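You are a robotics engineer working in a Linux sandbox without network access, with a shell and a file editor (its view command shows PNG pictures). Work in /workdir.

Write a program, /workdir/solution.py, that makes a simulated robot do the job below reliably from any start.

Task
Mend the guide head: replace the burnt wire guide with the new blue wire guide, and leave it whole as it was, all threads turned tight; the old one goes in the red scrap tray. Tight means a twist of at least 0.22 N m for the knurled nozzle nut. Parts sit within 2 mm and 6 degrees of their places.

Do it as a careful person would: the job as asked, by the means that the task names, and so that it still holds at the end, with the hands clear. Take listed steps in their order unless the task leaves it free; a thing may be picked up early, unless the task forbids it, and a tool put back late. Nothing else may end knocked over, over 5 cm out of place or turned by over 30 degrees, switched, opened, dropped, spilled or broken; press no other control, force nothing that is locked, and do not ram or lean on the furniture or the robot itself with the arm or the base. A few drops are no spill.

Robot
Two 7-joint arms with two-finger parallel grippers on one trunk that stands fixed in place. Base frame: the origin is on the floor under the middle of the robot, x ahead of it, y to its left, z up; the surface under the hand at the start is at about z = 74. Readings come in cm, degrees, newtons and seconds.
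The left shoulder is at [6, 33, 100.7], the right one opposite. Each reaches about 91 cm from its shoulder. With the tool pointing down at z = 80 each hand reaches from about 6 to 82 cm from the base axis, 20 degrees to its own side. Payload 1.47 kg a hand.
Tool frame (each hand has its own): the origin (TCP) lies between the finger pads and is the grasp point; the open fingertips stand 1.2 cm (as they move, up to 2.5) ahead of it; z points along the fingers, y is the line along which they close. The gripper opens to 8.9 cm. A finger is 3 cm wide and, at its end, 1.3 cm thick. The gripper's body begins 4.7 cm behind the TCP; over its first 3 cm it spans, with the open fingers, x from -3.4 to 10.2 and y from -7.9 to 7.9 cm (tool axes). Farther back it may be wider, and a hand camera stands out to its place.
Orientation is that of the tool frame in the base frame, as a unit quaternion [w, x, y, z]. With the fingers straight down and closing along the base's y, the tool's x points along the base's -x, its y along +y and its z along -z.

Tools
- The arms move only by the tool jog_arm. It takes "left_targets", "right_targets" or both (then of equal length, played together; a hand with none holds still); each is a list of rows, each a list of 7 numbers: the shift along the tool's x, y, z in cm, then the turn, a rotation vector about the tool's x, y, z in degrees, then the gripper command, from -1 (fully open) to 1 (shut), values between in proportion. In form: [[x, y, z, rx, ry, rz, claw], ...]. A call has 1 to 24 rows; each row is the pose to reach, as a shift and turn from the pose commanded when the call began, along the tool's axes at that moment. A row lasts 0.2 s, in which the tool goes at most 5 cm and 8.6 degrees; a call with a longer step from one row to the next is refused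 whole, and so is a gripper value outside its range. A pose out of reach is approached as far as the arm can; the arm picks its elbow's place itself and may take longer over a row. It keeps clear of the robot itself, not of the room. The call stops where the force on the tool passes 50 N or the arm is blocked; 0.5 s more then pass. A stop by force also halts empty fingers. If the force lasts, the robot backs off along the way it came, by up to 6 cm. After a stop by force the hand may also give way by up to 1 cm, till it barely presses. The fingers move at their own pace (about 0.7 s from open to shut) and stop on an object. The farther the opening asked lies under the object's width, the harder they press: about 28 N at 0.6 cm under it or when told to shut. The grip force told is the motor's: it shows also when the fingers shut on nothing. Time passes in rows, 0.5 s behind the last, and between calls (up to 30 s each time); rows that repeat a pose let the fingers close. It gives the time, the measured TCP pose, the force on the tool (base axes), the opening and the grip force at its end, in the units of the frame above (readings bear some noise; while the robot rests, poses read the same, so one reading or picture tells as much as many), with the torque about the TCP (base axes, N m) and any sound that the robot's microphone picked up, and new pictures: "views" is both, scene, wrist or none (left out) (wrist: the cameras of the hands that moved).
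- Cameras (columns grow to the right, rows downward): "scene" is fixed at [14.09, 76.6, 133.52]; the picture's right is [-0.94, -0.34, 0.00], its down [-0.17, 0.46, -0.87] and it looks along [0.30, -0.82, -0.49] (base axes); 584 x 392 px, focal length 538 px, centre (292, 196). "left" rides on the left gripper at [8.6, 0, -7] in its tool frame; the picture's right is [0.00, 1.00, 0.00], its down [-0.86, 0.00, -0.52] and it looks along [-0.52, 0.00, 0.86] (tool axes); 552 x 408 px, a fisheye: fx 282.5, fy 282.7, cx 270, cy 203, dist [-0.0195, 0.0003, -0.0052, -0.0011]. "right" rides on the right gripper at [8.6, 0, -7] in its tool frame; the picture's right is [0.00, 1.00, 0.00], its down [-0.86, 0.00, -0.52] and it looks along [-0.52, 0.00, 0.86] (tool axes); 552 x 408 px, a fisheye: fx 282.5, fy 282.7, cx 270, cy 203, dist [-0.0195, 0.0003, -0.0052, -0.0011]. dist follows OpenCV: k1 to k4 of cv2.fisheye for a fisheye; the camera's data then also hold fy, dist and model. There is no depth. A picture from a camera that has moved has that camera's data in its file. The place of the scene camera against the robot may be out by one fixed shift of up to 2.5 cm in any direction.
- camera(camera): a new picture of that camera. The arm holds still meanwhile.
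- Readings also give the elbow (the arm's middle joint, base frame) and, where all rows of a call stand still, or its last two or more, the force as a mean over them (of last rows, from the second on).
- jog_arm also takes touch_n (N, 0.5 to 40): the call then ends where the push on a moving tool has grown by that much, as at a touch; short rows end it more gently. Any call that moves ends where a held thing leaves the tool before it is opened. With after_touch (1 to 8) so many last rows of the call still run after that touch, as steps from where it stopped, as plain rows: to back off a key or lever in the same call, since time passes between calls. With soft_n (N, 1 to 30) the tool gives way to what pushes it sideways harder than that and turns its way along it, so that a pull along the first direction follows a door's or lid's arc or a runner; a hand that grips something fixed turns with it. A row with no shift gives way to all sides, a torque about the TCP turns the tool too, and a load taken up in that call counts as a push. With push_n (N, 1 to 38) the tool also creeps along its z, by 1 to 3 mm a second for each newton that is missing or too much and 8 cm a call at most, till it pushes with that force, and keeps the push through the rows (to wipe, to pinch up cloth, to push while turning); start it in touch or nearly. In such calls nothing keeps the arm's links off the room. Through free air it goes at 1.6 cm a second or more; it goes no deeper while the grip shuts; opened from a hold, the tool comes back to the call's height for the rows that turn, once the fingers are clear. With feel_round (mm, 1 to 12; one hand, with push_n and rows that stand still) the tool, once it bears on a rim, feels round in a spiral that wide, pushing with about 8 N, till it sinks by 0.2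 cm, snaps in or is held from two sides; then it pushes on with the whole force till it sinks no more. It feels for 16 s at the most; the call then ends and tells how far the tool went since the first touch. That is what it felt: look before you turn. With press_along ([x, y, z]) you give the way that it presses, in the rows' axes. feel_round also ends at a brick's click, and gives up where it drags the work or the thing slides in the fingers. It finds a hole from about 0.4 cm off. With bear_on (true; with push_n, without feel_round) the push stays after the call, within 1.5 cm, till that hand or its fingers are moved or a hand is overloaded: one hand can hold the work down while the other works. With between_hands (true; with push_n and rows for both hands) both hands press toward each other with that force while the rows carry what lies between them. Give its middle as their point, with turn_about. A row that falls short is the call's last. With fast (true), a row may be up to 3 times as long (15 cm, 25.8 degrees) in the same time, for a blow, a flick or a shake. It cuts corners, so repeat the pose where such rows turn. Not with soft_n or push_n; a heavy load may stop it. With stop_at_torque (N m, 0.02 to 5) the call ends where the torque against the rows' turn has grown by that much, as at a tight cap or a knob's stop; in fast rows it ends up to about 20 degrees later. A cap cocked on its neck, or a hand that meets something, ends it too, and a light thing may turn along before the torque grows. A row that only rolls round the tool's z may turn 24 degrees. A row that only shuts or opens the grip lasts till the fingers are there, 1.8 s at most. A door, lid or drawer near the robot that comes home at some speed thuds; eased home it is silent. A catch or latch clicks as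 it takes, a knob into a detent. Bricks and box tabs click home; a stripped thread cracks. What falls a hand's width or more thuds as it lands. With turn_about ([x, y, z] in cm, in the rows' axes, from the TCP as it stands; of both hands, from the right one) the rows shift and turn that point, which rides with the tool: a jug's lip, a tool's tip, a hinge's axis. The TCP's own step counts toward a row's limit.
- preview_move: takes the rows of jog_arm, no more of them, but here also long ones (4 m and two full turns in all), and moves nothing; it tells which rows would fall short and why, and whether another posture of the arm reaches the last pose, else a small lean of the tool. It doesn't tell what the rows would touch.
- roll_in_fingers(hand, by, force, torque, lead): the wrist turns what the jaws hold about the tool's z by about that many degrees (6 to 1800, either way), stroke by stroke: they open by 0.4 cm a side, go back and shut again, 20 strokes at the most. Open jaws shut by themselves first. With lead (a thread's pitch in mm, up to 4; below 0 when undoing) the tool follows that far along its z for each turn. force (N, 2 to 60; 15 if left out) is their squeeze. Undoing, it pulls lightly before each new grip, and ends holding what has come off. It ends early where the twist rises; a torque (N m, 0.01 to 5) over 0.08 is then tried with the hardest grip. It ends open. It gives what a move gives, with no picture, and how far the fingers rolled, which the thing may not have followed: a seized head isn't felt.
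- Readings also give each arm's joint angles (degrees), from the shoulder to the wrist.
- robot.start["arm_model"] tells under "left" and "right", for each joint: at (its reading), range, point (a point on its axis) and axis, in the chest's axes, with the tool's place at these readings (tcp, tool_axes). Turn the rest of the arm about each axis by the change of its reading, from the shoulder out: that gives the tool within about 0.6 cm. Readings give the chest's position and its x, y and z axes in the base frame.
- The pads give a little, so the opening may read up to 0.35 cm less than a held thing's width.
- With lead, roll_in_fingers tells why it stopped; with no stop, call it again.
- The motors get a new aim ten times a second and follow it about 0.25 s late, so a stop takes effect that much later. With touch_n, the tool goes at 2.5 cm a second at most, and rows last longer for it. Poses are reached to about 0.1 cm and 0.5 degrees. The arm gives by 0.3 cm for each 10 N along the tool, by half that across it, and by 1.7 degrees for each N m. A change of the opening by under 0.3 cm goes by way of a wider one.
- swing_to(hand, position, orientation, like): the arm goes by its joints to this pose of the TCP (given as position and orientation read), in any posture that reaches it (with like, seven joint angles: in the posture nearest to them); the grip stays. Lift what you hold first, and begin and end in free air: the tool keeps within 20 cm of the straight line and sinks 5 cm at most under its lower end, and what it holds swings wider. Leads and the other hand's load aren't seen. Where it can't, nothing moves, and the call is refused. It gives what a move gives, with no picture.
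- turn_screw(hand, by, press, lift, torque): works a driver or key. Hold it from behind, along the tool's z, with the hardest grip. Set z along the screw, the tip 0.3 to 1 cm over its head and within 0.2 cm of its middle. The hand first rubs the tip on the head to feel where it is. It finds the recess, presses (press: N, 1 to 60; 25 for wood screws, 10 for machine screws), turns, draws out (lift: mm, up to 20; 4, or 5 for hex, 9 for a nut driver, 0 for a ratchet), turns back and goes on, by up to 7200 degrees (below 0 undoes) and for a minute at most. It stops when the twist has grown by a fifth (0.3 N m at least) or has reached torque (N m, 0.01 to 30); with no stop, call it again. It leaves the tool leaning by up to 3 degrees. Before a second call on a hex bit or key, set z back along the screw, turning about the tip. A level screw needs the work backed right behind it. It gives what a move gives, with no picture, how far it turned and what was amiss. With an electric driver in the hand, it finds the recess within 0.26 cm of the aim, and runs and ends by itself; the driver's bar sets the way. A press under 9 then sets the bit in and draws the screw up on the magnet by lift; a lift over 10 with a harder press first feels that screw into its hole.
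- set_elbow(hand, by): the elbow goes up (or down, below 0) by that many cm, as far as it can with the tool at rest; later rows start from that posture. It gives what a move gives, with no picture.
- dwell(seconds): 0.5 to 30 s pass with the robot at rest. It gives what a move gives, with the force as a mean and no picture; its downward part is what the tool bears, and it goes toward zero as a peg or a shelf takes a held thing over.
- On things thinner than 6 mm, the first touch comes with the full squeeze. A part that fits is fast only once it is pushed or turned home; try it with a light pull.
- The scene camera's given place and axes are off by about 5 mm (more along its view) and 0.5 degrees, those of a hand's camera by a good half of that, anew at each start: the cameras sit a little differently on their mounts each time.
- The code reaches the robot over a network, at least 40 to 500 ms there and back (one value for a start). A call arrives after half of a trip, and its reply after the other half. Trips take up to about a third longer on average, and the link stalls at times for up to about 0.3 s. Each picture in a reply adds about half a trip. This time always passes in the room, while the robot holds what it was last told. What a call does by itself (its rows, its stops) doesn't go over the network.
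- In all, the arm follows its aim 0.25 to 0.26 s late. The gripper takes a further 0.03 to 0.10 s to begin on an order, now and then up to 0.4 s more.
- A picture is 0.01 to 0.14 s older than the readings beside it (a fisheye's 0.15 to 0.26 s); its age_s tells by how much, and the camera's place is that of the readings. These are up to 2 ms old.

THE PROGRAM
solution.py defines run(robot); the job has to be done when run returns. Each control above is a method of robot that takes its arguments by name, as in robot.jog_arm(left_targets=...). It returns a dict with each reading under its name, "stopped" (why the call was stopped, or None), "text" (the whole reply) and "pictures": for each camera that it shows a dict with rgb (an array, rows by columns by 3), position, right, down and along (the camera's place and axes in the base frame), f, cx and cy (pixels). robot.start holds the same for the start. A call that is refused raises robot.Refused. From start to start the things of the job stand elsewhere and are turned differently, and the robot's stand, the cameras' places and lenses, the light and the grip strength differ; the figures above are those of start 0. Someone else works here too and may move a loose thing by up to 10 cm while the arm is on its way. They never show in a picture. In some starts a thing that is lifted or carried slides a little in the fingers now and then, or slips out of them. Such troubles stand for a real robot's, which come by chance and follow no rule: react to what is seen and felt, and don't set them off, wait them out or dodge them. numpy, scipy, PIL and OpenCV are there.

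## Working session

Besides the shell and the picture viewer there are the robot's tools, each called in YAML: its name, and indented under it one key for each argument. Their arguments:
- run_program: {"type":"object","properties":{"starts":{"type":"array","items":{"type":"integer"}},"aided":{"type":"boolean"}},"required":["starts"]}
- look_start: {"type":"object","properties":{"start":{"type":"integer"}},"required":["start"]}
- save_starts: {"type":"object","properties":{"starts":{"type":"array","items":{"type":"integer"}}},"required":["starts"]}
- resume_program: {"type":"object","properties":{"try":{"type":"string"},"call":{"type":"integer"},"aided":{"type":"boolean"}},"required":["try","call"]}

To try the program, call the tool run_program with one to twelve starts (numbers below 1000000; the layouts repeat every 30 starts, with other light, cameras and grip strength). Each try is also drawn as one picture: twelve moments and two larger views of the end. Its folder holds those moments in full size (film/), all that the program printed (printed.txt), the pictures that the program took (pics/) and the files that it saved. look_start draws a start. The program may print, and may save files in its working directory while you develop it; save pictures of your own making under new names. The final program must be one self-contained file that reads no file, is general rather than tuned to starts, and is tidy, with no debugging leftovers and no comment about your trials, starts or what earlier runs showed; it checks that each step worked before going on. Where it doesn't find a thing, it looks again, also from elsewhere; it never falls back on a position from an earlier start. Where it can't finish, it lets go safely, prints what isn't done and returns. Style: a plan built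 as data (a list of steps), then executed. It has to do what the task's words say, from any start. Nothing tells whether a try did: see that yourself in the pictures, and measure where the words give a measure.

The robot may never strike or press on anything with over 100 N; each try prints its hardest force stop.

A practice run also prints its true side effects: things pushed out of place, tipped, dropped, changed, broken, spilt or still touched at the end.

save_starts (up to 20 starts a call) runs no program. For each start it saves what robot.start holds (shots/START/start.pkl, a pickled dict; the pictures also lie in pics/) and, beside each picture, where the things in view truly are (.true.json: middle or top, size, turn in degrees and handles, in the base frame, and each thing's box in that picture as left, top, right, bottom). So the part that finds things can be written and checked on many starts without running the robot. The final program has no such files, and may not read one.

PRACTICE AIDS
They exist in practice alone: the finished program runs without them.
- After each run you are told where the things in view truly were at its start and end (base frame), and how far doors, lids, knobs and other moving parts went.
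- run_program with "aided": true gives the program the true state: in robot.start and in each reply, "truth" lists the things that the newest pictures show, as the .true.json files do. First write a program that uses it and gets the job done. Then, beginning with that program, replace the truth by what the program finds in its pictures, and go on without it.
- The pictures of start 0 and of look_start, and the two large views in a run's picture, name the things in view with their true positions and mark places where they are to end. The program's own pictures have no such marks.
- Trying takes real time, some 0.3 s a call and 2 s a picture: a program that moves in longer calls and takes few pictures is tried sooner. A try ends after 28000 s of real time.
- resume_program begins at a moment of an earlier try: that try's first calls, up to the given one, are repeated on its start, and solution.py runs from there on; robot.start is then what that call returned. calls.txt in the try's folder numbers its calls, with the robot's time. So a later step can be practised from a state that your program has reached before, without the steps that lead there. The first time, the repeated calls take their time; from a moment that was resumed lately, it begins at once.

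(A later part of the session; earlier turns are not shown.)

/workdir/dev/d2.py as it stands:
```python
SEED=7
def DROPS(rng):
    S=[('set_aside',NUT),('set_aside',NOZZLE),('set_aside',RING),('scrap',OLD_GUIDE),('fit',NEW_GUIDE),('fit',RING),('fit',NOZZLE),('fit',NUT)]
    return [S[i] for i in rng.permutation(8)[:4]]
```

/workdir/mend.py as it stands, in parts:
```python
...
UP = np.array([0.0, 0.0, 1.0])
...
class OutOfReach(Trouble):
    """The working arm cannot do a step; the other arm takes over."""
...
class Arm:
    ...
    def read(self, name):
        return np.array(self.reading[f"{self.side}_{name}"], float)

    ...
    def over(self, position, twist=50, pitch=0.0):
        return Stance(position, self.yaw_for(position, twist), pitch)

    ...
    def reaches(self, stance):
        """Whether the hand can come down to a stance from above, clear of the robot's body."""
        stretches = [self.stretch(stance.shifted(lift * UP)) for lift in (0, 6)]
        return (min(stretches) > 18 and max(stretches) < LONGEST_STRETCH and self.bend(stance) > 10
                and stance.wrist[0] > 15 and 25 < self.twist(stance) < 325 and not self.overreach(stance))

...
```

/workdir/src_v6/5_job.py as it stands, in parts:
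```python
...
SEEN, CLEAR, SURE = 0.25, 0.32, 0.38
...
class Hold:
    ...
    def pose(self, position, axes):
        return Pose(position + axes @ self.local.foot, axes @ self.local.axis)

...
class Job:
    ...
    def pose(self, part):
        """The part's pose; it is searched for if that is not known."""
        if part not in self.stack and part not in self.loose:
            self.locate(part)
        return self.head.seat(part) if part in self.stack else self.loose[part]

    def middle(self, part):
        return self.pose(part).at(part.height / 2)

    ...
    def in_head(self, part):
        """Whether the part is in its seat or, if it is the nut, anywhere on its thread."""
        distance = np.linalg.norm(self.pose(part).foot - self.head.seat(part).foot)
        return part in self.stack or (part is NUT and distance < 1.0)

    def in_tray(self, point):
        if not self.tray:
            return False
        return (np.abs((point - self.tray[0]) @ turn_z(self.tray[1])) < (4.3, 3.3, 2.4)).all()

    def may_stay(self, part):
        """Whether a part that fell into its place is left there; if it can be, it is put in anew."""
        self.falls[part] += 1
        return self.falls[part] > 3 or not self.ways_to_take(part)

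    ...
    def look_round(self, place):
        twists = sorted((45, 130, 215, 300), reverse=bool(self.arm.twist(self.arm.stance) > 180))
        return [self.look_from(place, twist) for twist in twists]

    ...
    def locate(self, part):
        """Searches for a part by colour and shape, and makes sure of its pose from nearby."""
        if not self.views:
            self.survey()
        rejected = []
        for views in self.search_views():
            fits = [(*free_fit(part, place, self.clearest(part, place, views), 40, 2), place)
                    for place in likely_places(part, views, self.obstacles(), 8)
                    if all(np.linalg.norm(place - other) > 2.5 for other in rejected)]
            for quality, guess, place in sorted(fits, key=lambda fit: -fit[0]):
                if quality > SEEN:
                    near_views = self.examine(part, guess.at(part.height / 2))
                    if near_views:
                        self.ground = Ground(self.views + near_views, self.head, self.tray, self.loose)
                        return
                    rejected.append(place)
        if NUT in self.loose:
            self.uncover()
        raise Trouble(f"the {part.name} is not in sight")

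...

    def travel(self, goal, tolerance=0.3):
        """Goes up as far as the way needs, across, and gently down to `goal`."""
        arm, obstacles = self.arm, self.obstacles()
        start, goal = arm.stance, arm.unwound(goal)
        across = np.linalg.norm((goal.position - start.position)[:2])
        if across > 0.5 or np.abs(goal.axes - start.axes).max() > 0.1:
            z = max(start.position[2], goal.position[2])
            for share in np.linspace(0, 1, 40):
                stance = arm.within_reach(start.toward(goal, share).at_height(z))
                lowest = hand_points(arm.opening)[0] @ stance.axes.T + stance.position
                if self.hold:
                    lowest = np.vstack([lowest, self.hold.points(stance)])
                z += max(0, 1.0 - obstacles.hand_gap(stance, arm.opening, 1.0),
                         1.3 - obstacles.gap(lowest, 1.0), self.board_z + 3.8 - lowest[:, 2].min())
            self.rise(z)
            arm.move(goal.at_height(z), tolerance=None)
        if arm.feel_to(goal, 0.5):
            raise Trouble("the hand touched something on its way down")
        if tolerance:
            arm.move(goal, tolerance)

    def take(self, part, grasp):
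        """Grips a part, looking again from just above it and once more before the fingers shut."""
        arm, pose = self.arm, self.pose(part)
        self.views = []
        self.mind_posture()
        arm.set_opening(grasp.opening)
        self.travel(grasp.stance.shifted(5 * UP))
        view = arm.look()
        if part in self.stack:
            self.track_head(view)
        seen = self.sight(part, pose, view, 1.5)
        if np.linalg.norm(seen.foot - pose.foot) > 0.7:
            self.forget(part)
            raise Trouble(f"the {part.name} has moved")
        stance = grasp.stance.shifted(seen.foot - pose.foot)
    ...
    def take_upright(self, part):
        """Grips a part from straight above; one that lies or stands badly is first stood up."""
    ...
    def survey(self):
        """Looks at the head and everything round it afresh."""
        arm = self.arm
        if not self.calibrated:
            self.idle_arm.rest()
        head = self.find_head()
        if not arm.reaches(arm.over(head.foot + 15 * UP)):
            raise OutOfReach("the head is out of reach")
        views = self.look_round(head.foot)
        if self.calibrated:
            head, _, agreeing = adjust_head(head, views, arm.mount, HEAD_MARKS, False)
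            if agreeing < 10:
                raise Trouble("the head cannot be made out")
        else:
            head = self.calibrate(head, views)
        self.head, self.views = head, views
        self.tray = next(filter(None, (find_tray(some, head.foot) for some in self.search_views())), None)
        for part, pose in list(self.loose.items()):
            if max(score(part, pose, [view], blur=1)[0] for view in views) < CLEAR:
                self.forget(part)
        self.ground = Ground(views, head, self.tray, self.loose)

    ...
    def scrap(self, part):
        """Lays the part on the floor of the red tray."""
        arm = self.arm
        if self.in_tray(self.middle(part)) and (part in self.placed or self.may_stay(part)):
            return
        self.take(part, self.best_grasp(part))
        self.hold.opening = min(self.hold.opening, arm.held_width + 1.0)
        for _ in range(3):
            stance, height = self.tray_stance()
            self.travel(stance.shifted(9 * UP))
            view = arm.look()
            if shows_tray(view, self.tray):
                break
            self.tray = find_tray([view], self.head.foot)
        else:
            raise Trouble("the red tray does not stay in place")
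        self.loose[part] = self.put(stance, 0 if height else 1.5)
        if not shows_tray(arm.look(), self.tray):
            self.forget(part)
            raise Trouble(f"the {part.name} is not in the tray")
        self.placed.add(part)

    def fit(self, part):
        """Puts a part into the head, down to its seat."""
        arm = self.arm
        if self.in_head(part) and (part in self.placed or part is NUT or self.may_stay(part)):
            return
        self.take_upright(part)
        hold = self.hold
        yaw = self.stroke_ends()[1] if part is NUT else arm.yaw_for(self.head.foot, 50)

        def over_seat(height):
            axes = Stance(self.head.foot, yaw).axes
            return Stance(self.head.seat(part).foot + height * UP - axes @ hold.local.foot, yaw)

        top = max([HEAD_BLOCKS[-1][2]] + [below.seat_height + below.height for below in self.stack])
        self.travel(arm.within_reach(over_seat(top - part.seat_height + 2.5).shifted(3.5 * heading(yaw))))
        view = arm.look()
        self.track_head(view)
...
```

View /workdir/runs/037_start28/film.png

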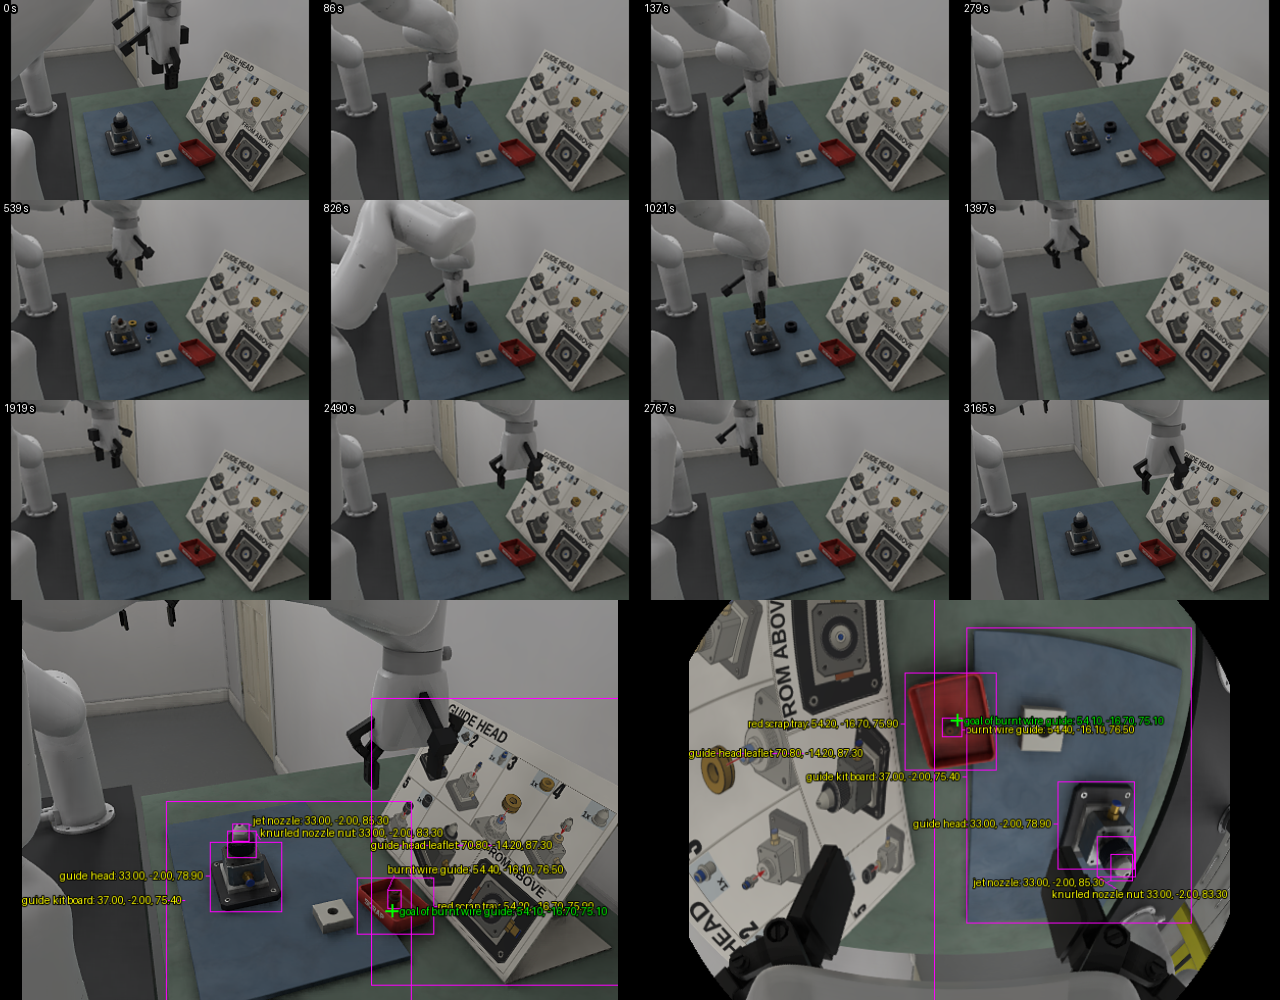

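```bash
cd /workdir; sed -n '106,131p;238,262p;479,512p' runs/037_start28/out.txt | cut -c1-150
```

```text
[306] t 600.80 scrap right burnt wire guide
  [306] take right [33.02 -1.95 85.75] twist 50.00 pitch 0 put 0.00 True open 2.90 cost -3.00
    [313] head [33.02 -1.92 74.96] 0.01 moved [0.   0.03 0.  ] n 8
    [313] slide guide 2 1.50 q 0.64 moved [ 0.02 -0.01  0.  ] err [0.03 0.04 0.01] true tilt 0
    [316] slide guide 2 0.20 q 0.54 moved [ 0.   -0.01  0.  ] err [0.03 0.02 0.01] true tilt 0
    hold [-0.08  0.    4.28] w 1.27
  [329] put [ 53.87 -16.12  79.45] twist 50.06 pitch 0.00
[336] t 648.10 fit right blue wire guide
  [336] take right [41.53 -5.36 79.35] twist 50.00 pitch 0 put 0.00 True open 2.90 cost -3.00
    [343] slide guide 2 1.50 q 0.73 moved [-0.03  0.01  0.  ] err [-0.    0.05  0.01] true tilt 0
    [346] slide guide 2 0.20 q 0.63 moved [ 0.   -0.01  0.  ] err [-0.    0.04  0.01] true tilt 0
    hold [0.01 0.   4.4 ] w 1.26
    [357] head [33.02 -1.95 74.96] 0.09 moved [ 0.01 -0.    0.  ] n 8
    [357] slide guide 1 0.50 q 0.31 moved [0.   0.   0.27] err [ 0.01 -0.03 -0.04] true tilt 1
      held vs seat [ 3.5  -0.08  3.85] F [ 0.  -0.2 -0.3]
    [363] slide guide 1 0.50 q 0.38 moved [0.   0.   0.31] err [-0.01 -0.03 -0.06] true tilt 1
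      held vs seat [-0.03  0.02  2.23] F [ 0.4 -0.2 -0.6]
    [371] slide guide 1 0.50 q 0.32 moved [0.   0.   0.28] err [ 0.04  0.01 -0.11] true tilt 0
      held vs seat [ 0.03 -0.04 -0.02] F [-0.6  0.1  0.2]
    [375] slide guide 2 0.80 q 0.54 moved [ 0.06 -0.03  0.  ] err [0.08 0.02 0.01] true tilt 0
[375] t 700.60 fit right retaining ring
  [375] take right [41.02 10.3  77.64] twist 50.00 pitch 0 put 0.00 True open 4.80 cost -3.00
    [381] slide ring 2 1.50 q 1.06 moved [0. 0. 0.] err [0.02 0.   0.01] true tilt 0
    [384] slide ring 2 0.20 q 0.96 moved [0.05 0.02 0.  ] err [0.06 0.02 0.01] true tilt 0
    hold [0.   0.   2.68] w 3.30
>> fit retaining ring: the part left the fingers
[747] t 1333.30 scrap right burnt wire guide
[747] t 1333.30 locate right burnt wire guide
[747] t 1333.30 survey right
    spot 0.63 [33.03 -2.04 74.96] -2
    [760] head [33.04 -1.94 74.96] -0.31 moved [0.01 0.1  0.  ] n 25
    tray None [54.2, -16.7, 75.9]
    tray [ 54.24 -16.49  74.96] 104.04 [54.2, -16.7, 75.9]
    [771] free 40 q 0.23 at [ 54.52 -16.1   76.32] tilt 10 err [ 0.12  0.   -0.18] true tilt 8 dt 1.16
    [771] free 40 q 0.18 at [ 54.43 -11.64  74.62] tilt 120 err [ 0.03  4.46 -1.88] true tilt 8 dt 1.02
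    [771] free 40 q 0.18 at [ 54.82 -11.71  74.32] tilt 121 err [ 0.42  4.39 -2.18] true tilt 8 dt 0.98
    [771] free 40 q 0.23 at [ 54.64 -16.19  76.17] tilt 9 err [ 0.24 -0.09 -0.33] true tilt 8 dt 1.01
    [771] free 40 q 0.16 at [ 44.4  -16.46  75.83] tilt 36 err [-10.    -0.36  -0.67] true tilt 8 dt 0.96
    [771] free 40 q 0.13 at [32.99  1.94 80.77] tilt 99 err [-21.41  18.04   4.27] true tilt 8 dt 0.98
    [771] free 40 q 0.16 at [ 53.25 -14.92  78.38] tilt 113 err [-1.15  1.18  1.88] true tilt 8 dt 0.95
    [771] free 40 q 0.18 at [ 52.97 -11.39  75.4 ] tilt 62 err [-1.43  4.71 -1.1 ] true tilt 8 dt 0.97
    [779] free 40 q 0.24 at [ 54.51 -16.11  76.35] tilt 11 err [ 0.11 -0.01 -0.15] true tilt 8 dt 1.27
    [779] free 40 q 0.30 at [ 54.63 -11.58  74.57] tilt 142 err [ 0.23  4.52 -1.93] true tilt 8 dt 1.02
    [779] free 40 q 0.31 at [ 55.13 -11.99  74.02] tilt 138 err [ 0.73  4.11 -2.48] true tilt 8 dt 1.08
    [779] free 40 q 0.29 at [ 54.23 -10.8   75.35] tilt 138 err [-0.17  5.3  -1.15] true tilt 8 dt 1.01
    [779] free 40 q 0.23 at [ 54.7  -16.43  76.08] tilt 10 err [ 0.3  -0.33 -0.42] true tilt 8 dt 0.98
    [779] free 40 q 0.22 at [ 54.43 -15.95  76.98] tilt 65 err [0.03 0.15 0.48] true tilt 8 dt 1.00
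    [779] free 40 q 0.19 at [32.59  1.62 79.23] tilt 131 err [-21.81  17.72   2.73] true tilt 8 dt 0.98
    [779] free 40 q 0.21 at [ 57.26 -21.46  76.72] tilt 146 err [ 2.86 -5.36  0.22] true tilt 8 dt 1.03
    [792] free 25 q 0.12 at [ 54.02 -10.97  75.24] tilt 108 err [-0.38  5.13 -1.26] true tilt 8 dt 2.13
    [792] free 25 q 0.14 at [ 53.09 -11.15  75.38] tilt 110 err [-1.31  4.95 -1.12] true tilt 8 dt 1.67
[1441] t 2968.60 scrap right burnt wire guide
[1441] t 2968.60 locate right burnt wire guide
    [1441] free 40 q 0.24 at [ 54.54 -16.08  76.4 ] tilt 173 err [ 0.14  0.02 -0.1 ] true tilt 8 dt 1.18
    [1441] free 40 q 0.19 at [ 53.35 -11.65  74.9 ] tilt 55 err [-1.05  4.45 -1.6 ] true tilt 8 dt 1.05
    [1441] free 40 q 0.23 at [ 54.69 -16.19  76.29] tilt 175 err [ 0.29 -0.09 -0.21] true tilt 8 dt 0.97
    [1441] free 40 q 0.17 at [ 53.68 -11.87  74.42] tilt 48 err [-0.72  4.23 -2.08] true tilt 8 dt 0.97
    [1441] free 40 q 0.14 at [ 44.42 -16.44  75.87] tilt 38 err [-9.98 -0.34 -0.63] true tilt 8 dt 0.96
    [1441] free 40 q 0.12 at [33.02  2.59 78.75] tilt 79 err [-21.38  18.69   2.25] true tilt 8 dt 0.96
    [1441] free 40 q 0.13 at [ 57.19 -12.48  77.03] tilt 57 err [2.79 3.62 0.53] true tilt 8 dt 0.97
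    [1441] free 40 q 0.12 at [34.64 -6.7  79.42] tilt 157 err [-19.76   9.4    2.92] true tilt 8 dt 0.96
    [1449] free 40 q 0.23 at [ 54.54 -16.16  76.38] tilt 9 err [ 0.14 -0.06 -0.12] true tilt 8 dt 1.27
    [1449] free 40 q 0.30 at [ 53.93 -11.13  75.19] tilt 141 err [-0.47  4.97 -1.31] true tilt 8 dt 0.99
    [1449] free 40 q 0.31 at [ 55.06 -11.44  74.31] tilt 43 err [ 0.66  4.66 -2.19] true tilt 8 dt 0.99
    [1449] free 40 q 0.20 at [32.9   0.83 77.45] tilt 139 err [-21.5   16.93   0.95] true tilt 8 dt 0.95
    [1449] free 40 q 0.23 at [ 54.64 -16.3   76.24] tilt 7 err [ 0.24 -0.2  -0.26] true tilt 8 dt 1.02
    [1449] free 40 q 0.27 at [ 52.81 -10.23  76.3 ] tilt 141 err [-1.59  5.87 -0.2 ] true tilt 8 dt 0.98
    [1449] free 40 q 0.19 at [32.88  0.88 77.56] tilt 139 err [-21.52  16.98   1.06] true tilt 8 dt 0.95
    [1449] free 40 q 0.23 at [ 54.34 -15.86  76.62] tilt 9 err [-0.06  0.24  0.12] true tilt 8 dt 0.96
    [1463] free 25 q 0.11 at [ 54.21 -11.06  75.35] tilt 101 err [-0.19  5.04 -1.15] true tilt 8 dt 1.95
    [1463] free 25 q 0.15 at [ 53.12 -11.2   75.27] tilt 107 err [-1.28  4.9  -1.23] true tilt 8 dt 1.61
    [1463] free 25 q 0.14 at [ 52.88 -10.83  74.99] tilt 141 err [-1.52  5.27 -1.51] true tilt 8 dt 1.59
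    [1477] free 25 q 0.13 at [ 54.13 -11.48  74.63] tilt 84 err [-0.27  4.62 -1.87] true tilt 8 dt 1.99
    [1492] free 25 q 0.15 at [ 53.03 -10.96  75.39] tilt 114 err [-1.37  5.14 -1.11] true tilt 8 dt 2.02
    [1492] free 25 q 0.12 at [ 52.97 -10.86  74.86] tilt 127 err [-1.43  5.24 -1.64] true tilt 8 dt 1.60
    [1502] free 40 q 0.39 at [ 54.56 -16.08  76.51] tilt 170 err [0.16 0.02 0.01] true tilt 8 dt 1.32
    [1502] free 40 q 0.39 at [ 54.64 -16.08  76.39] tilt 169 err [ 0.24  0.02 -0.11] true tilt 8 dt 1.04
    [1502] free 40 q 0.15 at [34.69 -5.74 79.45] tilt 154 err [-19.71  10.36   2.95] true tilt 8 dt 1.13
    [1502] free 40 q 0.15 at [31.51 -5.32 78.79] tilt 167 err [-22.89  10.78   2.29] true tilt 8 dt 1.00
    [1502] free 40 q 0.18 at [ 59.13 -17.76  76.24] tilt 50 err [ 4.73 -1.66 -0.26] true tilt 8 dt 1.03
    [1502] free 40 q 0.17 at [ 44.47 -15.87  75.88] tilt 28 err [-9.93  0.23 -0.62] true tilt 8 dt 1.02
    [1502] free 40 q 0.13 at [ 52.41 -22.52  76.04] tilt 89 err [-1.99 -6.42 -0.46] true tilt 8 dt 1.01
    [1502] free 40 q 0.15 at [ 58.1  -14.35  76.8 ] tilt 134 err [3.7  1.75 0.3 ] true tilt 8 dt 1.03
    [1520] free 25 q 0.72 at [ 54.43 -16.1   76.33] tilt 176 err [ 0.03  0.   -0.17] true tilt 8 dt 2.26
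>> Done: the new guide is in the head and the burnt one in the tray.
```

```bash
cd /workdir; grep -n "DROP\|>>" runs/037_start3/out.txt | head -14; awk '/DROP.*nozzle nut/{f=1} f{print; n++} n>45{exit}' runs/037_start3/out.txt | cut -c1-150
```

```text
3:>> survey: the head is out of reach
45:   DROP 172 retaining ring row 3 of 10 [56.98 -4.19 88.26]
46:>> set aside retaining ring: the part left the fingers
76:   DROP 262 burnt wire guide row 8 of 17 [73.68 -2.65 88.58]
77:>> scrap burnt wire guide: the part left the fingers
105:   DROP 334 blue wire guide row 0 of 7 [65.83  2.83 83.23]
106:>> fit blue wire guide: the part left the fingers
147:>> fit retaining ring: the part left the fingers
210:   DROP 607 nozzle nut row 4 of 11 [69.29 -5.6  91.9 ]
211:>> fit nozzle nut: the part left the fingers
228:>> fit nozzle nut: the fingers cannot get at the nozzle nut
232:>> fit nozzle nut: the head is out of reach
249:>> fit nozzle nut: the fingers cannot get at the nozzle nut
253:>> fit nozzle nut: the head is out of reach
   DROP 607 nozzle nut row 4 of 11 [69.29 -5.6  91.9 ]
>> fit nozzle nut: the part left the fingers
[609] t 1105.20 recover right 
[612] t 1110.20 survey right
    spot 0.72 [67.02 -6.47 75.01] 44
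    [622] head [67.12 -6.37 75.01] 45.00 moved [0.1 0.1 0. ] n 30
    tray [81.78  1.98 75.01] 122.74 [81.7, 2.0, 76.2]
[622] t 1125.90 fit right nozzle nut
[622] t 1125.90 locate right nozzle nut
    [622] free 40 q 0.48 at [71.63 -0.54 77.39] tilt 22 err [ 0.13 -0.14  1.09] true tilt 180 dt 1.76
    [622] free 40 q 0.30 at [71.61 -1.41 79.54] tilt 24 err [ 0.11 -1.01  3.24] true tilt 180 dt 1.68
    [622] free 40 q 0.62 at [71.55 -0.35 76.04] tilt 177 err [ 0.05  0.05 -0.26] true tilt 180 dt 1.73
    [622] free 40 q 0.25 at [70.03 -0.97 79.78] tilt 28 err [-1.47 -0.57  3.48] true tilt 180 dt 1.66
    [622] free 40 q 0.36 at [70.99 -0.48 76.82] tilt 172 err [-0.51 -0.08  0.52] true tilt 180 dt 1.66
    [622] free 40 q 0.15 at [84.24 -4.62 76.24] tilt 112 err [12.74 -4.22 -0.06] true tilt 180 dt 1.57
    [622] free 40 q 0.33 at [63.32 -2.74 75.04] tilt 88 err [-8.18 -2.34 -1.26] true tilt 180 dt 1.57
    [622] free 40 q 0.20 at [69.69 -0.8  81.34] tilt 75 err [-1.81 -0.4   5.04] true tilt 180 dt 1.56
    [637] free 25 q 0.45 at [71.54 -0.35 76.29] tilt 179 err [ 0.04  0.05 -0.01] true tilt 180 dt 3.03
>> fit nozzle nut: the fingers cannot get at the nozzle nut
[637] t 1169.60 recover right 
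[639] t 15.40 survey left
    spot 0.69 [67.02 -6.57 75.01] 44
>> fit nozzle nut: the head is out of reach
[643] t 1190.40 recover left 
[644] t 1183.00 survey right
    spot 0.73 [67.02 -6.47 75.01] 44
    [662] head [67.14 -6.37 74.97] 44.99 moved [ 0.12  0.1  -0.04] n 52 [-0.02 -0.06  0.05  0.08 -0.03 -0.  ]
    tray [81.78  1.98 74.97] 123.11 [81.7, 2.0, 76.2]
[662] t 1229.60 fit right nozzle nut
[662] t 1229.60 locate right nozzle nut
    [662] free 40 q 0.66 at [71.54 -0.37 76.19] tilt 179 err [ 0.04  0.03 -0.11] true tilt 180 dt 2.59
    [662] free 40 q 0.27 at [71.18 -1.62 79.  ] tilt 154 err [-0.32 -1.22  2.7 ] true tilt 180 dt 2.55
    [662] free 40 q 0.47 at [71.5  -0.14 74.1 ] tilt 13 err [ 0.    0.26 -2.2 ] true tilt 180 dt 2.42
    [662] free 40 q 0.25 at [69.74 -0.41 74.92] tilt 90 err [-1.76 -0.01 -1.38] true tilt 180 dt 2.59
    [662] free 40 q 0.23 at [69.56 -0.96 79.9 ] tilt 66 err [-1.94 -0.56  3.6 ] true tilt 180 dt 2.50
    [662] free 40 q 0.23 at [ 78.76 -29.41  78.86] tilt 100 err [  7.26 -29.01   2.56] true tilt 180 dt 2.33
    [662] free 40 q 0.13 at [84.08 -4.76 76.08] tilt 112 err [12.58 -4.36 -0.22] true tilt 180 dt 2.48
    [662] free 40 q 0.27 at [49.43 16.78 76.28] tilt 91 err [-22.07  17.18  -0.02] true tilt 180 dt 2.46
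    [675] free 25 q 0.48 at [71.55 -0.36 76.19] tilt 179 err [ 0.05  0.04 -0.11] true tilt 180 dt 2.87
>> fit nozzle nut: the fingers cannot get at the nozzle nut
[675] t 1269.30 recover right 
[677] t 1198.20 survey left
    spot 0.68 [67.14 -6.57 74.97] 44
>> fit nozzle nut: the head is out of reach
[681] t 1289.90 recover left 
[682] t 1282.80 survey right
```

View /workdir/runs/037_start3/film.png

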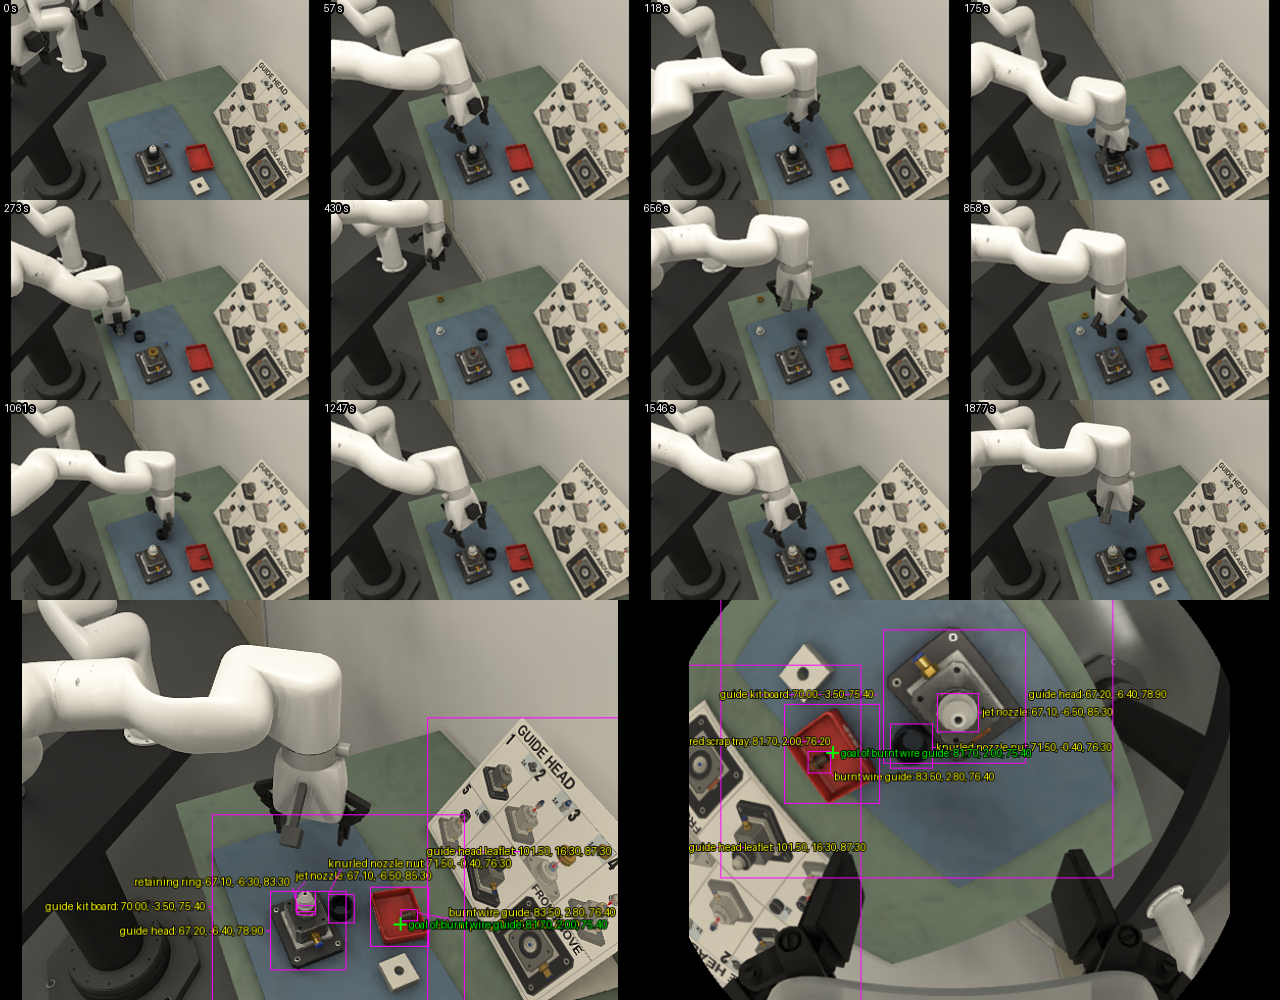

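```bash
cd /workdir; python - <<'E'
p='src/5_job.py'; s=open(p).read()
def rep(a,b):
    global s
    assert s.count(a)==1,a
    s=s.replace(a,b)
rep('''        if self.in_tray(self.middle(part)) and (part in self.placed or self.may_stay(part)):
            return
''','''        if part in self.placed or (self.in_tray(self.middle(part)) and self.may_stay(part)):
            return
''')
rep('''                if quality > SEEN:
''','''                if quality > SEEN or self.in_tray(place):
''')
rep('''        if not arm.reaches(arm.over(head.foot + 15 * UP)):
            raise OutOfReach("the head is out of reach")
        views = self.look_round(head.foot)
''','''        if not self.ground:  # Later on, an arm that cannot work at the head may still fetch a part.
            self.mind_reach(head)
        views = self.look_round(head.foot)
''')
rep('''    def travel(self, goal''','''    def mind_reach(self, head):
        if not self.arm.reaches(self.arm.over(head.foot + 15 * UP)):
            raise OutOfReach("the head is out of reach")

    def travel(self, goal''')
rep('''        arm, pose = self.arm, self.pose(part)
        self.views = []
''','''        arm, pose = self.arm, self.pose(part)
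        if self.in_head(part):
            self.mind_reach(self.head)
        self.views = []
''')
rep('''        self.take_upright(part)
        hold = self.hold
''','''        self.take_upright(part)
        self.mind_reach(self.head)
        hold = self.hold
''')
open(p,'w').write(s)
E
cat src/build.sh; src/build.sh dev/harness.py dev/drops.py dev/d2.py; awk 'length>108' mend.py; cat t26.py | head -30
```

```text
#!/bin/bash
cd /workdir; cat src/[0-9]_*.py > mend.py
if [ -n "$1" ]; then cat mend.py "$@" > solution.py; fi
from lc import *
import time
print([p.outline[p.shoulder] for p in (NUT,NOZZLE,RING,OLD_GUIDE)])
def tst(d,side,n,n2,part,at,others):
    arm,head,views,near=ld(d,side,n); nv=near(n2); tray=find_tray(views,head.foot)
    q,pose=free_fit(part,np.array(at),nv,25,6)
    if pose.tilt<10: pose=Pose(pose.foot,UP)
    g=Ground(views+nv,head,tray,{part:pose,**others}); print(d,part.name,'q %.2f'%q,pose.at(part.height/2),round(pose.tilt))
    P={part:pose,**others}
    for p in P:
      for oth in ([{k:v for k,v in P.items() if k is not p},{}] if p is part else [{part:pose}]):
        ob=Obstacles(g,head,tray,oth); t=time.time(); a=grasps(p,P[p],arm,ob); b=grasps(p,P[p],arm,ob,True)
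        print('   ',p.name,len(oth),len(a),len(b),(b[0].stance.position,b[0].stance.pitch,round(b[0].width,2),round(b[0].cost,1)) if b else '', 'dt %.1f'%(time.time()-t))
B=lambda x,y:{OLD_GUIDE:Pose(np.array([x,y,75.38]),UP)}
tst('035_start10','right',223,236,NEW_GUIDE,(29.9,-7.1,76.8),B(31.2,-9.1))
tst('035_start1','right',225,238,NEW_GUIDE,(36.1,-5.5,76.4),B(34.3,-6.0))
tst('035_start15','right',550,563,RING,(32.2,-6.8,75.9),B(34.6,-4.9))
tst('030_start15','right',411,424,NEW_GUIDE,(37.6,-3.9,76.4),B(34.8,-4.8))
tst('029_start12','left',164,200,NOZZLE,(17.1,-4.2,74.8),{})
```

run_program:
  starts: [3,33]
  aided: true

```text
start 3: the program ran to its end; ended at 2663 s after 1603 calls; force stops 0; side effects: none; picture: runs/038_start3/film.png
truly, at the start (base frame, cm): blue wire guide middle [68.6, 3.1, 76.4], turned -23.0 degrees; jet nozzle middle [67.2, -6.4, 85.3], turned -45.0 degrees; knurled nozzle nut middle [67.2, -6.4, 83.3], turned -45.0 degrees; red scrap tray top [81.7, 2.0, 75.4], turned -57.0 degrees
truly, at the end (base frame, cm): blue wire guide middle [67.1, -6.5, 82.8], turned -103.0 degrees; jet nozzle middle [67.1, -6.5, 85.3], turned -45.0 degrees; knurled nozzle nut middle [67.1, -6.5, 83.3], turned -61.0 degrees; burnt wire guide middle [82.0, 1.7, 76.4], turned -148.0 degrees; red scrap tray top [81.7, 1.9, 75.4], turned -57.0 degrees; guide head middle [67.1, -6.5, 78.9], turned -47.0 degrees; guide kit board middle [70.0, -3.6, 75.4], turned -45.0 degrees; red scrap tray middle [81.7, 1.9, 76.2], turned -57.0 degrees; guide head leaflet middle [101.5, 16.3, 87.3], turned -53.0 degrees
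survey: the head is out of reach
set aside retaining ring: the part left the fingers
scrap burnt wire guide: the part left the fingers
scrap burnt wire guide: the part left the fingers
fit blue wire guide: the part left the fingers
fit retaining ring: the part left the fingers
fit retaining ring: the retaining ring cannot be stood up
fit retaining ring: the fingers did not close on the part
fit nozzle nut: the part left the fingers
fit nozzle nut: the part left the fingers
The nut bears 0.29 N m.
Done: the new guide is in the head and the burnt one in the tray.

start 33: the program ran to its end; ended at 3117 s after 1579 calls; force stops 0; side effects: none; picture: runs/038_start33/film.png
truly, at the start (base frame, cm): blue wire guide middle [68.6, 3.1, 76.4], turned -23.0 degrees; jet nozzle middle [67.2, -6.4, 85.3], turned -45.0 degrees; knurled nozzle nut middle [67.2, -6.4, 83.3], turned -45.0 degrees; red scrap tray top [81.7, 2.0, 75.4], turned -57.0 degrees; guide head middle [67.2, -6.4, 78.9], turned -45.0 degrees
truly, at the end (base frame, cm): blue wire guide middle [67.2, -6.3, 82.8], turned -26.0 degrees; jet nozzle middle [67.2, -6.3, 85.3], turned -34.0 degrees; knurled nozzle nut middle [67.2, -6.3, 83.3], turned 93.0 degrees; burnt wire guide middle [83.1, 1.9, 76.4], turned -23.0 degrees; red scrap tray top [81.8, 2.0, 75.4], turned -57.0 degrees; guide head middle [67.2, -6.3, 78.9], turned -47.0 degrees; guide kit board middle [70.0, -3.5, 75.4], turned -45.0 degrees; red scrap tray middle [81.8, 2.0, 76.2], turned -57.0 degrees; guide head leaflet middle [101.5, 16.3, 87.3], turned -53.0 degrees
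survey: the head is out of reach
set aside nozzle nut: the part left the fingers
scrap burnt wire guide: the part left the fingers
fit retaining ring: the part left the fingers
fit retaining ring: the retaining ring does not go in
fit retaining ring: the retaining ring does not sit in its place
fit retaining ring: there is no free place for the retaining ring
fit retaining ring: there is no free place for the retaining ring
fit nozzle nut: the part left the fingers
The nut bears 0.28 N m.
Done: the new guide is in the head and the burnt one in the tray.
```

```bash
cd /workdir; awk '/fit right retaining/{f=1} /fit right jet|fit left jet/{f=0} f' runs/038_start3/out.txt | grep -v "free 40\|short\|spot\|slide" | cut -c1-150 | head -90
```

```text
[506] t 936.20 fit right retaining ring
  [506] take right [55.27 -2.99 77.95] twist 110.12 pitch 30 put -59.52 False open 4.80 cost 23.24
    hold [0.85 0.   1.64] w 3.33
  [523] put [39.83 14.46 76.54] twist 107.78 pitch -59.52
    [548] free 25 q 0.74 at [38.35 16.26 75.58] tilt 91 err [-0.05 -0.04 -0.12] true tilt 90 dt 1.79
    [548] free 25 q 0.74 at [38.36 16.26 75.59] tilt 91 err [-0.04 -0.04 -0.11] true tilt 90 dt 1.47
  [548] take right [39.01 15.4  76.98] twist 288.52 pitch 15 put 15.00 False open 4.80 cost 19.35
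    hold [-0.2   0.    1.53] w 3.28
  [564] put [53.64 -2.76 78.01] twist 81.14 pitch 15.00
    [588] free 25 q 0.76 at [54.49 -3.16 76.61] tilt 90 err [-0.01  0.04 -0.09] true tilt 90 dt 1.91
  [588] take right [54.53 -3.21 78.36] twist 80.47 pitch -25 put 33.00 True open 4.00 cost 7.73
    hold [-0.2   0.    1.81] w 3.20
  [605] put [54.49 -2.18 77.91] twist 126.18 pitch 33.00
>> fit retaining ring: the part left the fingers
[608] t 1120.00 recover right 
[612] t 1126.60 survey right
    [622] head [67.13 -6.37 74.98] 45.00 moved [ 0.09 -0.    0.  ] n 31
    tray [81.69  2.01 74.98] 123.02 [81.7, 2.0, 76.2]
[622] t 1142.80 fit right retaining ring
[622] t 1142.80 locate right retaining ring
    [635] free 25 q 0.93 at [56.18 -5.23 75.54] tilt 179 err [-0.02  0.07  0.04] true tilt 180 dt 1.85
  [635] take right [55.75 -4.71 77.37] twist 80.67 pitch 0 put -62.00 False open 4.82 cost 26.07
    hold [-0.66  0.    1.39] w 3.21
  [649] put [36.68 12.34 77.15] twist 78.55 pitch -62.00
    [671] free 25 q 0.97 at [34.32 13.42 74.47] tilt 2 err [-0.08  0.02 -0.03] true tilt 180 dt 1.77
    [671] free 25 q 0.97 at [34.33 13.43 74.47] tilt 3 err [-0.07  0.03 -0.03] true tilt 180 dt 1.47
  [671] take right [35.28 13.32 76.6 ] twist 64.09 pitch -55 put -55.00 True open 4.80 cost 3.14
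    hold [-1.6   0.    2.38] w 3.33
  [688] put [42.94 14.52 76.66] twist 109.08 pitch -55.00
    [710] free 25 q 0.97 at [42.29 15.58 74.47] tilt 180 err [-0.01 -0.02 -0.03] true tilt 180 dt 1.81
  [710] take right [42.28 15.58 76.75] twist 230.00 pitch 30 put -59.66 False open 4.80 cost 21.30
    hold [0.91 0.   1.64] w 3.32
  [726] put [37.62 11.95 76.54] twist 77.51 pitch -59.66
    [749] free 25 q 0.79 at [35.85 13.76 75.52] tilt 90 err [ 0.05  0.06 -0.08] true tilt 90 dt 1.84
    [749] free 25 q 0.80 at [35.84 13.75 75.54] tilt 90 err [ 0.04  0.05 -0.06] true tilt 90 dt 1.50
  [749] take right [36.72 13.33 77.02] twist 82.27 pitch -55 put -55.00 False open 4.80 cost 21.87
    hold [-1.02  0.    1.22] w 3.22
  [768] put [56.7  10.61 78.12] twist 94.18 pitch -55.00
    [790] free 25 q 0.67 at [56.18 11.4  76.55] tilt 90 err [-0.02  0.   -0.05] true tilt 90 dt 1.83
  [790] take right [55.7  12.06 77.96] twist 96.04 pitch 30 put -59.51 True open 4.80 cost -0.38
    hold [-0.44  0.    1.9 ] w 3.19
  [812] put [36.68 12.34 76.55] twist 78.54 pitch -59.51
    [836] free 25 q 1.00 at [35.06 13.03 74.49] tilt 2 err [-0.04  0.03 -0.11] true tilt 0 dt 1.75
    [836] free 25 q 1.01 at [35.06 13.03 74.49] tilt 2 err [-0.04  0.03 -0.11] true tilt 0 dt 1.46
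>> fit retaining ring: the retaining ring cannot be stood up
[836] t 1564.80 recover right 
[839] t 1573.00 survey right
    [850] head [67.13 -6.36 74.98] 45.00 moved [0.11 0.01 0.  ] n 31
    tray [81.8   1.99 74.98] 123.18 [81.7, 2.0, 76.2]
[850] t 1594.50 fit right retaining ring
  [850] take right [36.2  12.88 76.73] twist 63.92 pitch -55 put -55.00 True open 4.80 cost 2.37
    hold [-1.6   0.    2.56] w 3.31
  [865] put [42.78 14.41 76.77] twist 108.94 pitch -55.00
    [889] free 25 q 1.00 at [42.11 15.23 74.49] tilt 1 err [ 0.01  0.03 -0.11] true tilt 0 dt 1.81
  [889] take right [42.11 15.23 76.66] twist 290.00 pitch 0 put 0.00 True open 4.80 cost -2.40
>> fit retaining ring: the fingers did not close on the part
[911] t 1717.40 recover right 
[914] t 1723.20 survey right
    [925] head [67.14 -6.36 74.98] 45.04 moved [0.1 0.1 0. ] n 31
    tray [81.72  2.01 74.98] 122.47 [81.7, 2.0, 76.2]
[925] t 1744.70 fit right retaining ring
[925] t 1744.70 locate right retaining ring
    [940] free 25 q 1.01 at [48.61 16.89 74.48] tilt 0 err [ 0.01 -0.01 -0.12] true tilt 0 dt 1.79
  [940] take right [48.61 16.89 76.66] twist 80.00 pitch 0 put 0.00 True open 4.80 cost -2.92
    hold [0.   0.   2.68] w 3.28
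    [961] head [67.17 -6.36 74.98] 45.01 moved [0.03 0.   0.  ] n 7
      held vs seat [ 3.11 -1.66  4.  ] F [ 0.2  0.3 -0.6]
      held vs seat [0.01 0.03 2.29] F [ 0.9 -0.5 -0.6]
      held vs seat [ 0.09 -0.03  0.02] F [ 0.  -0.6  0.2]
```

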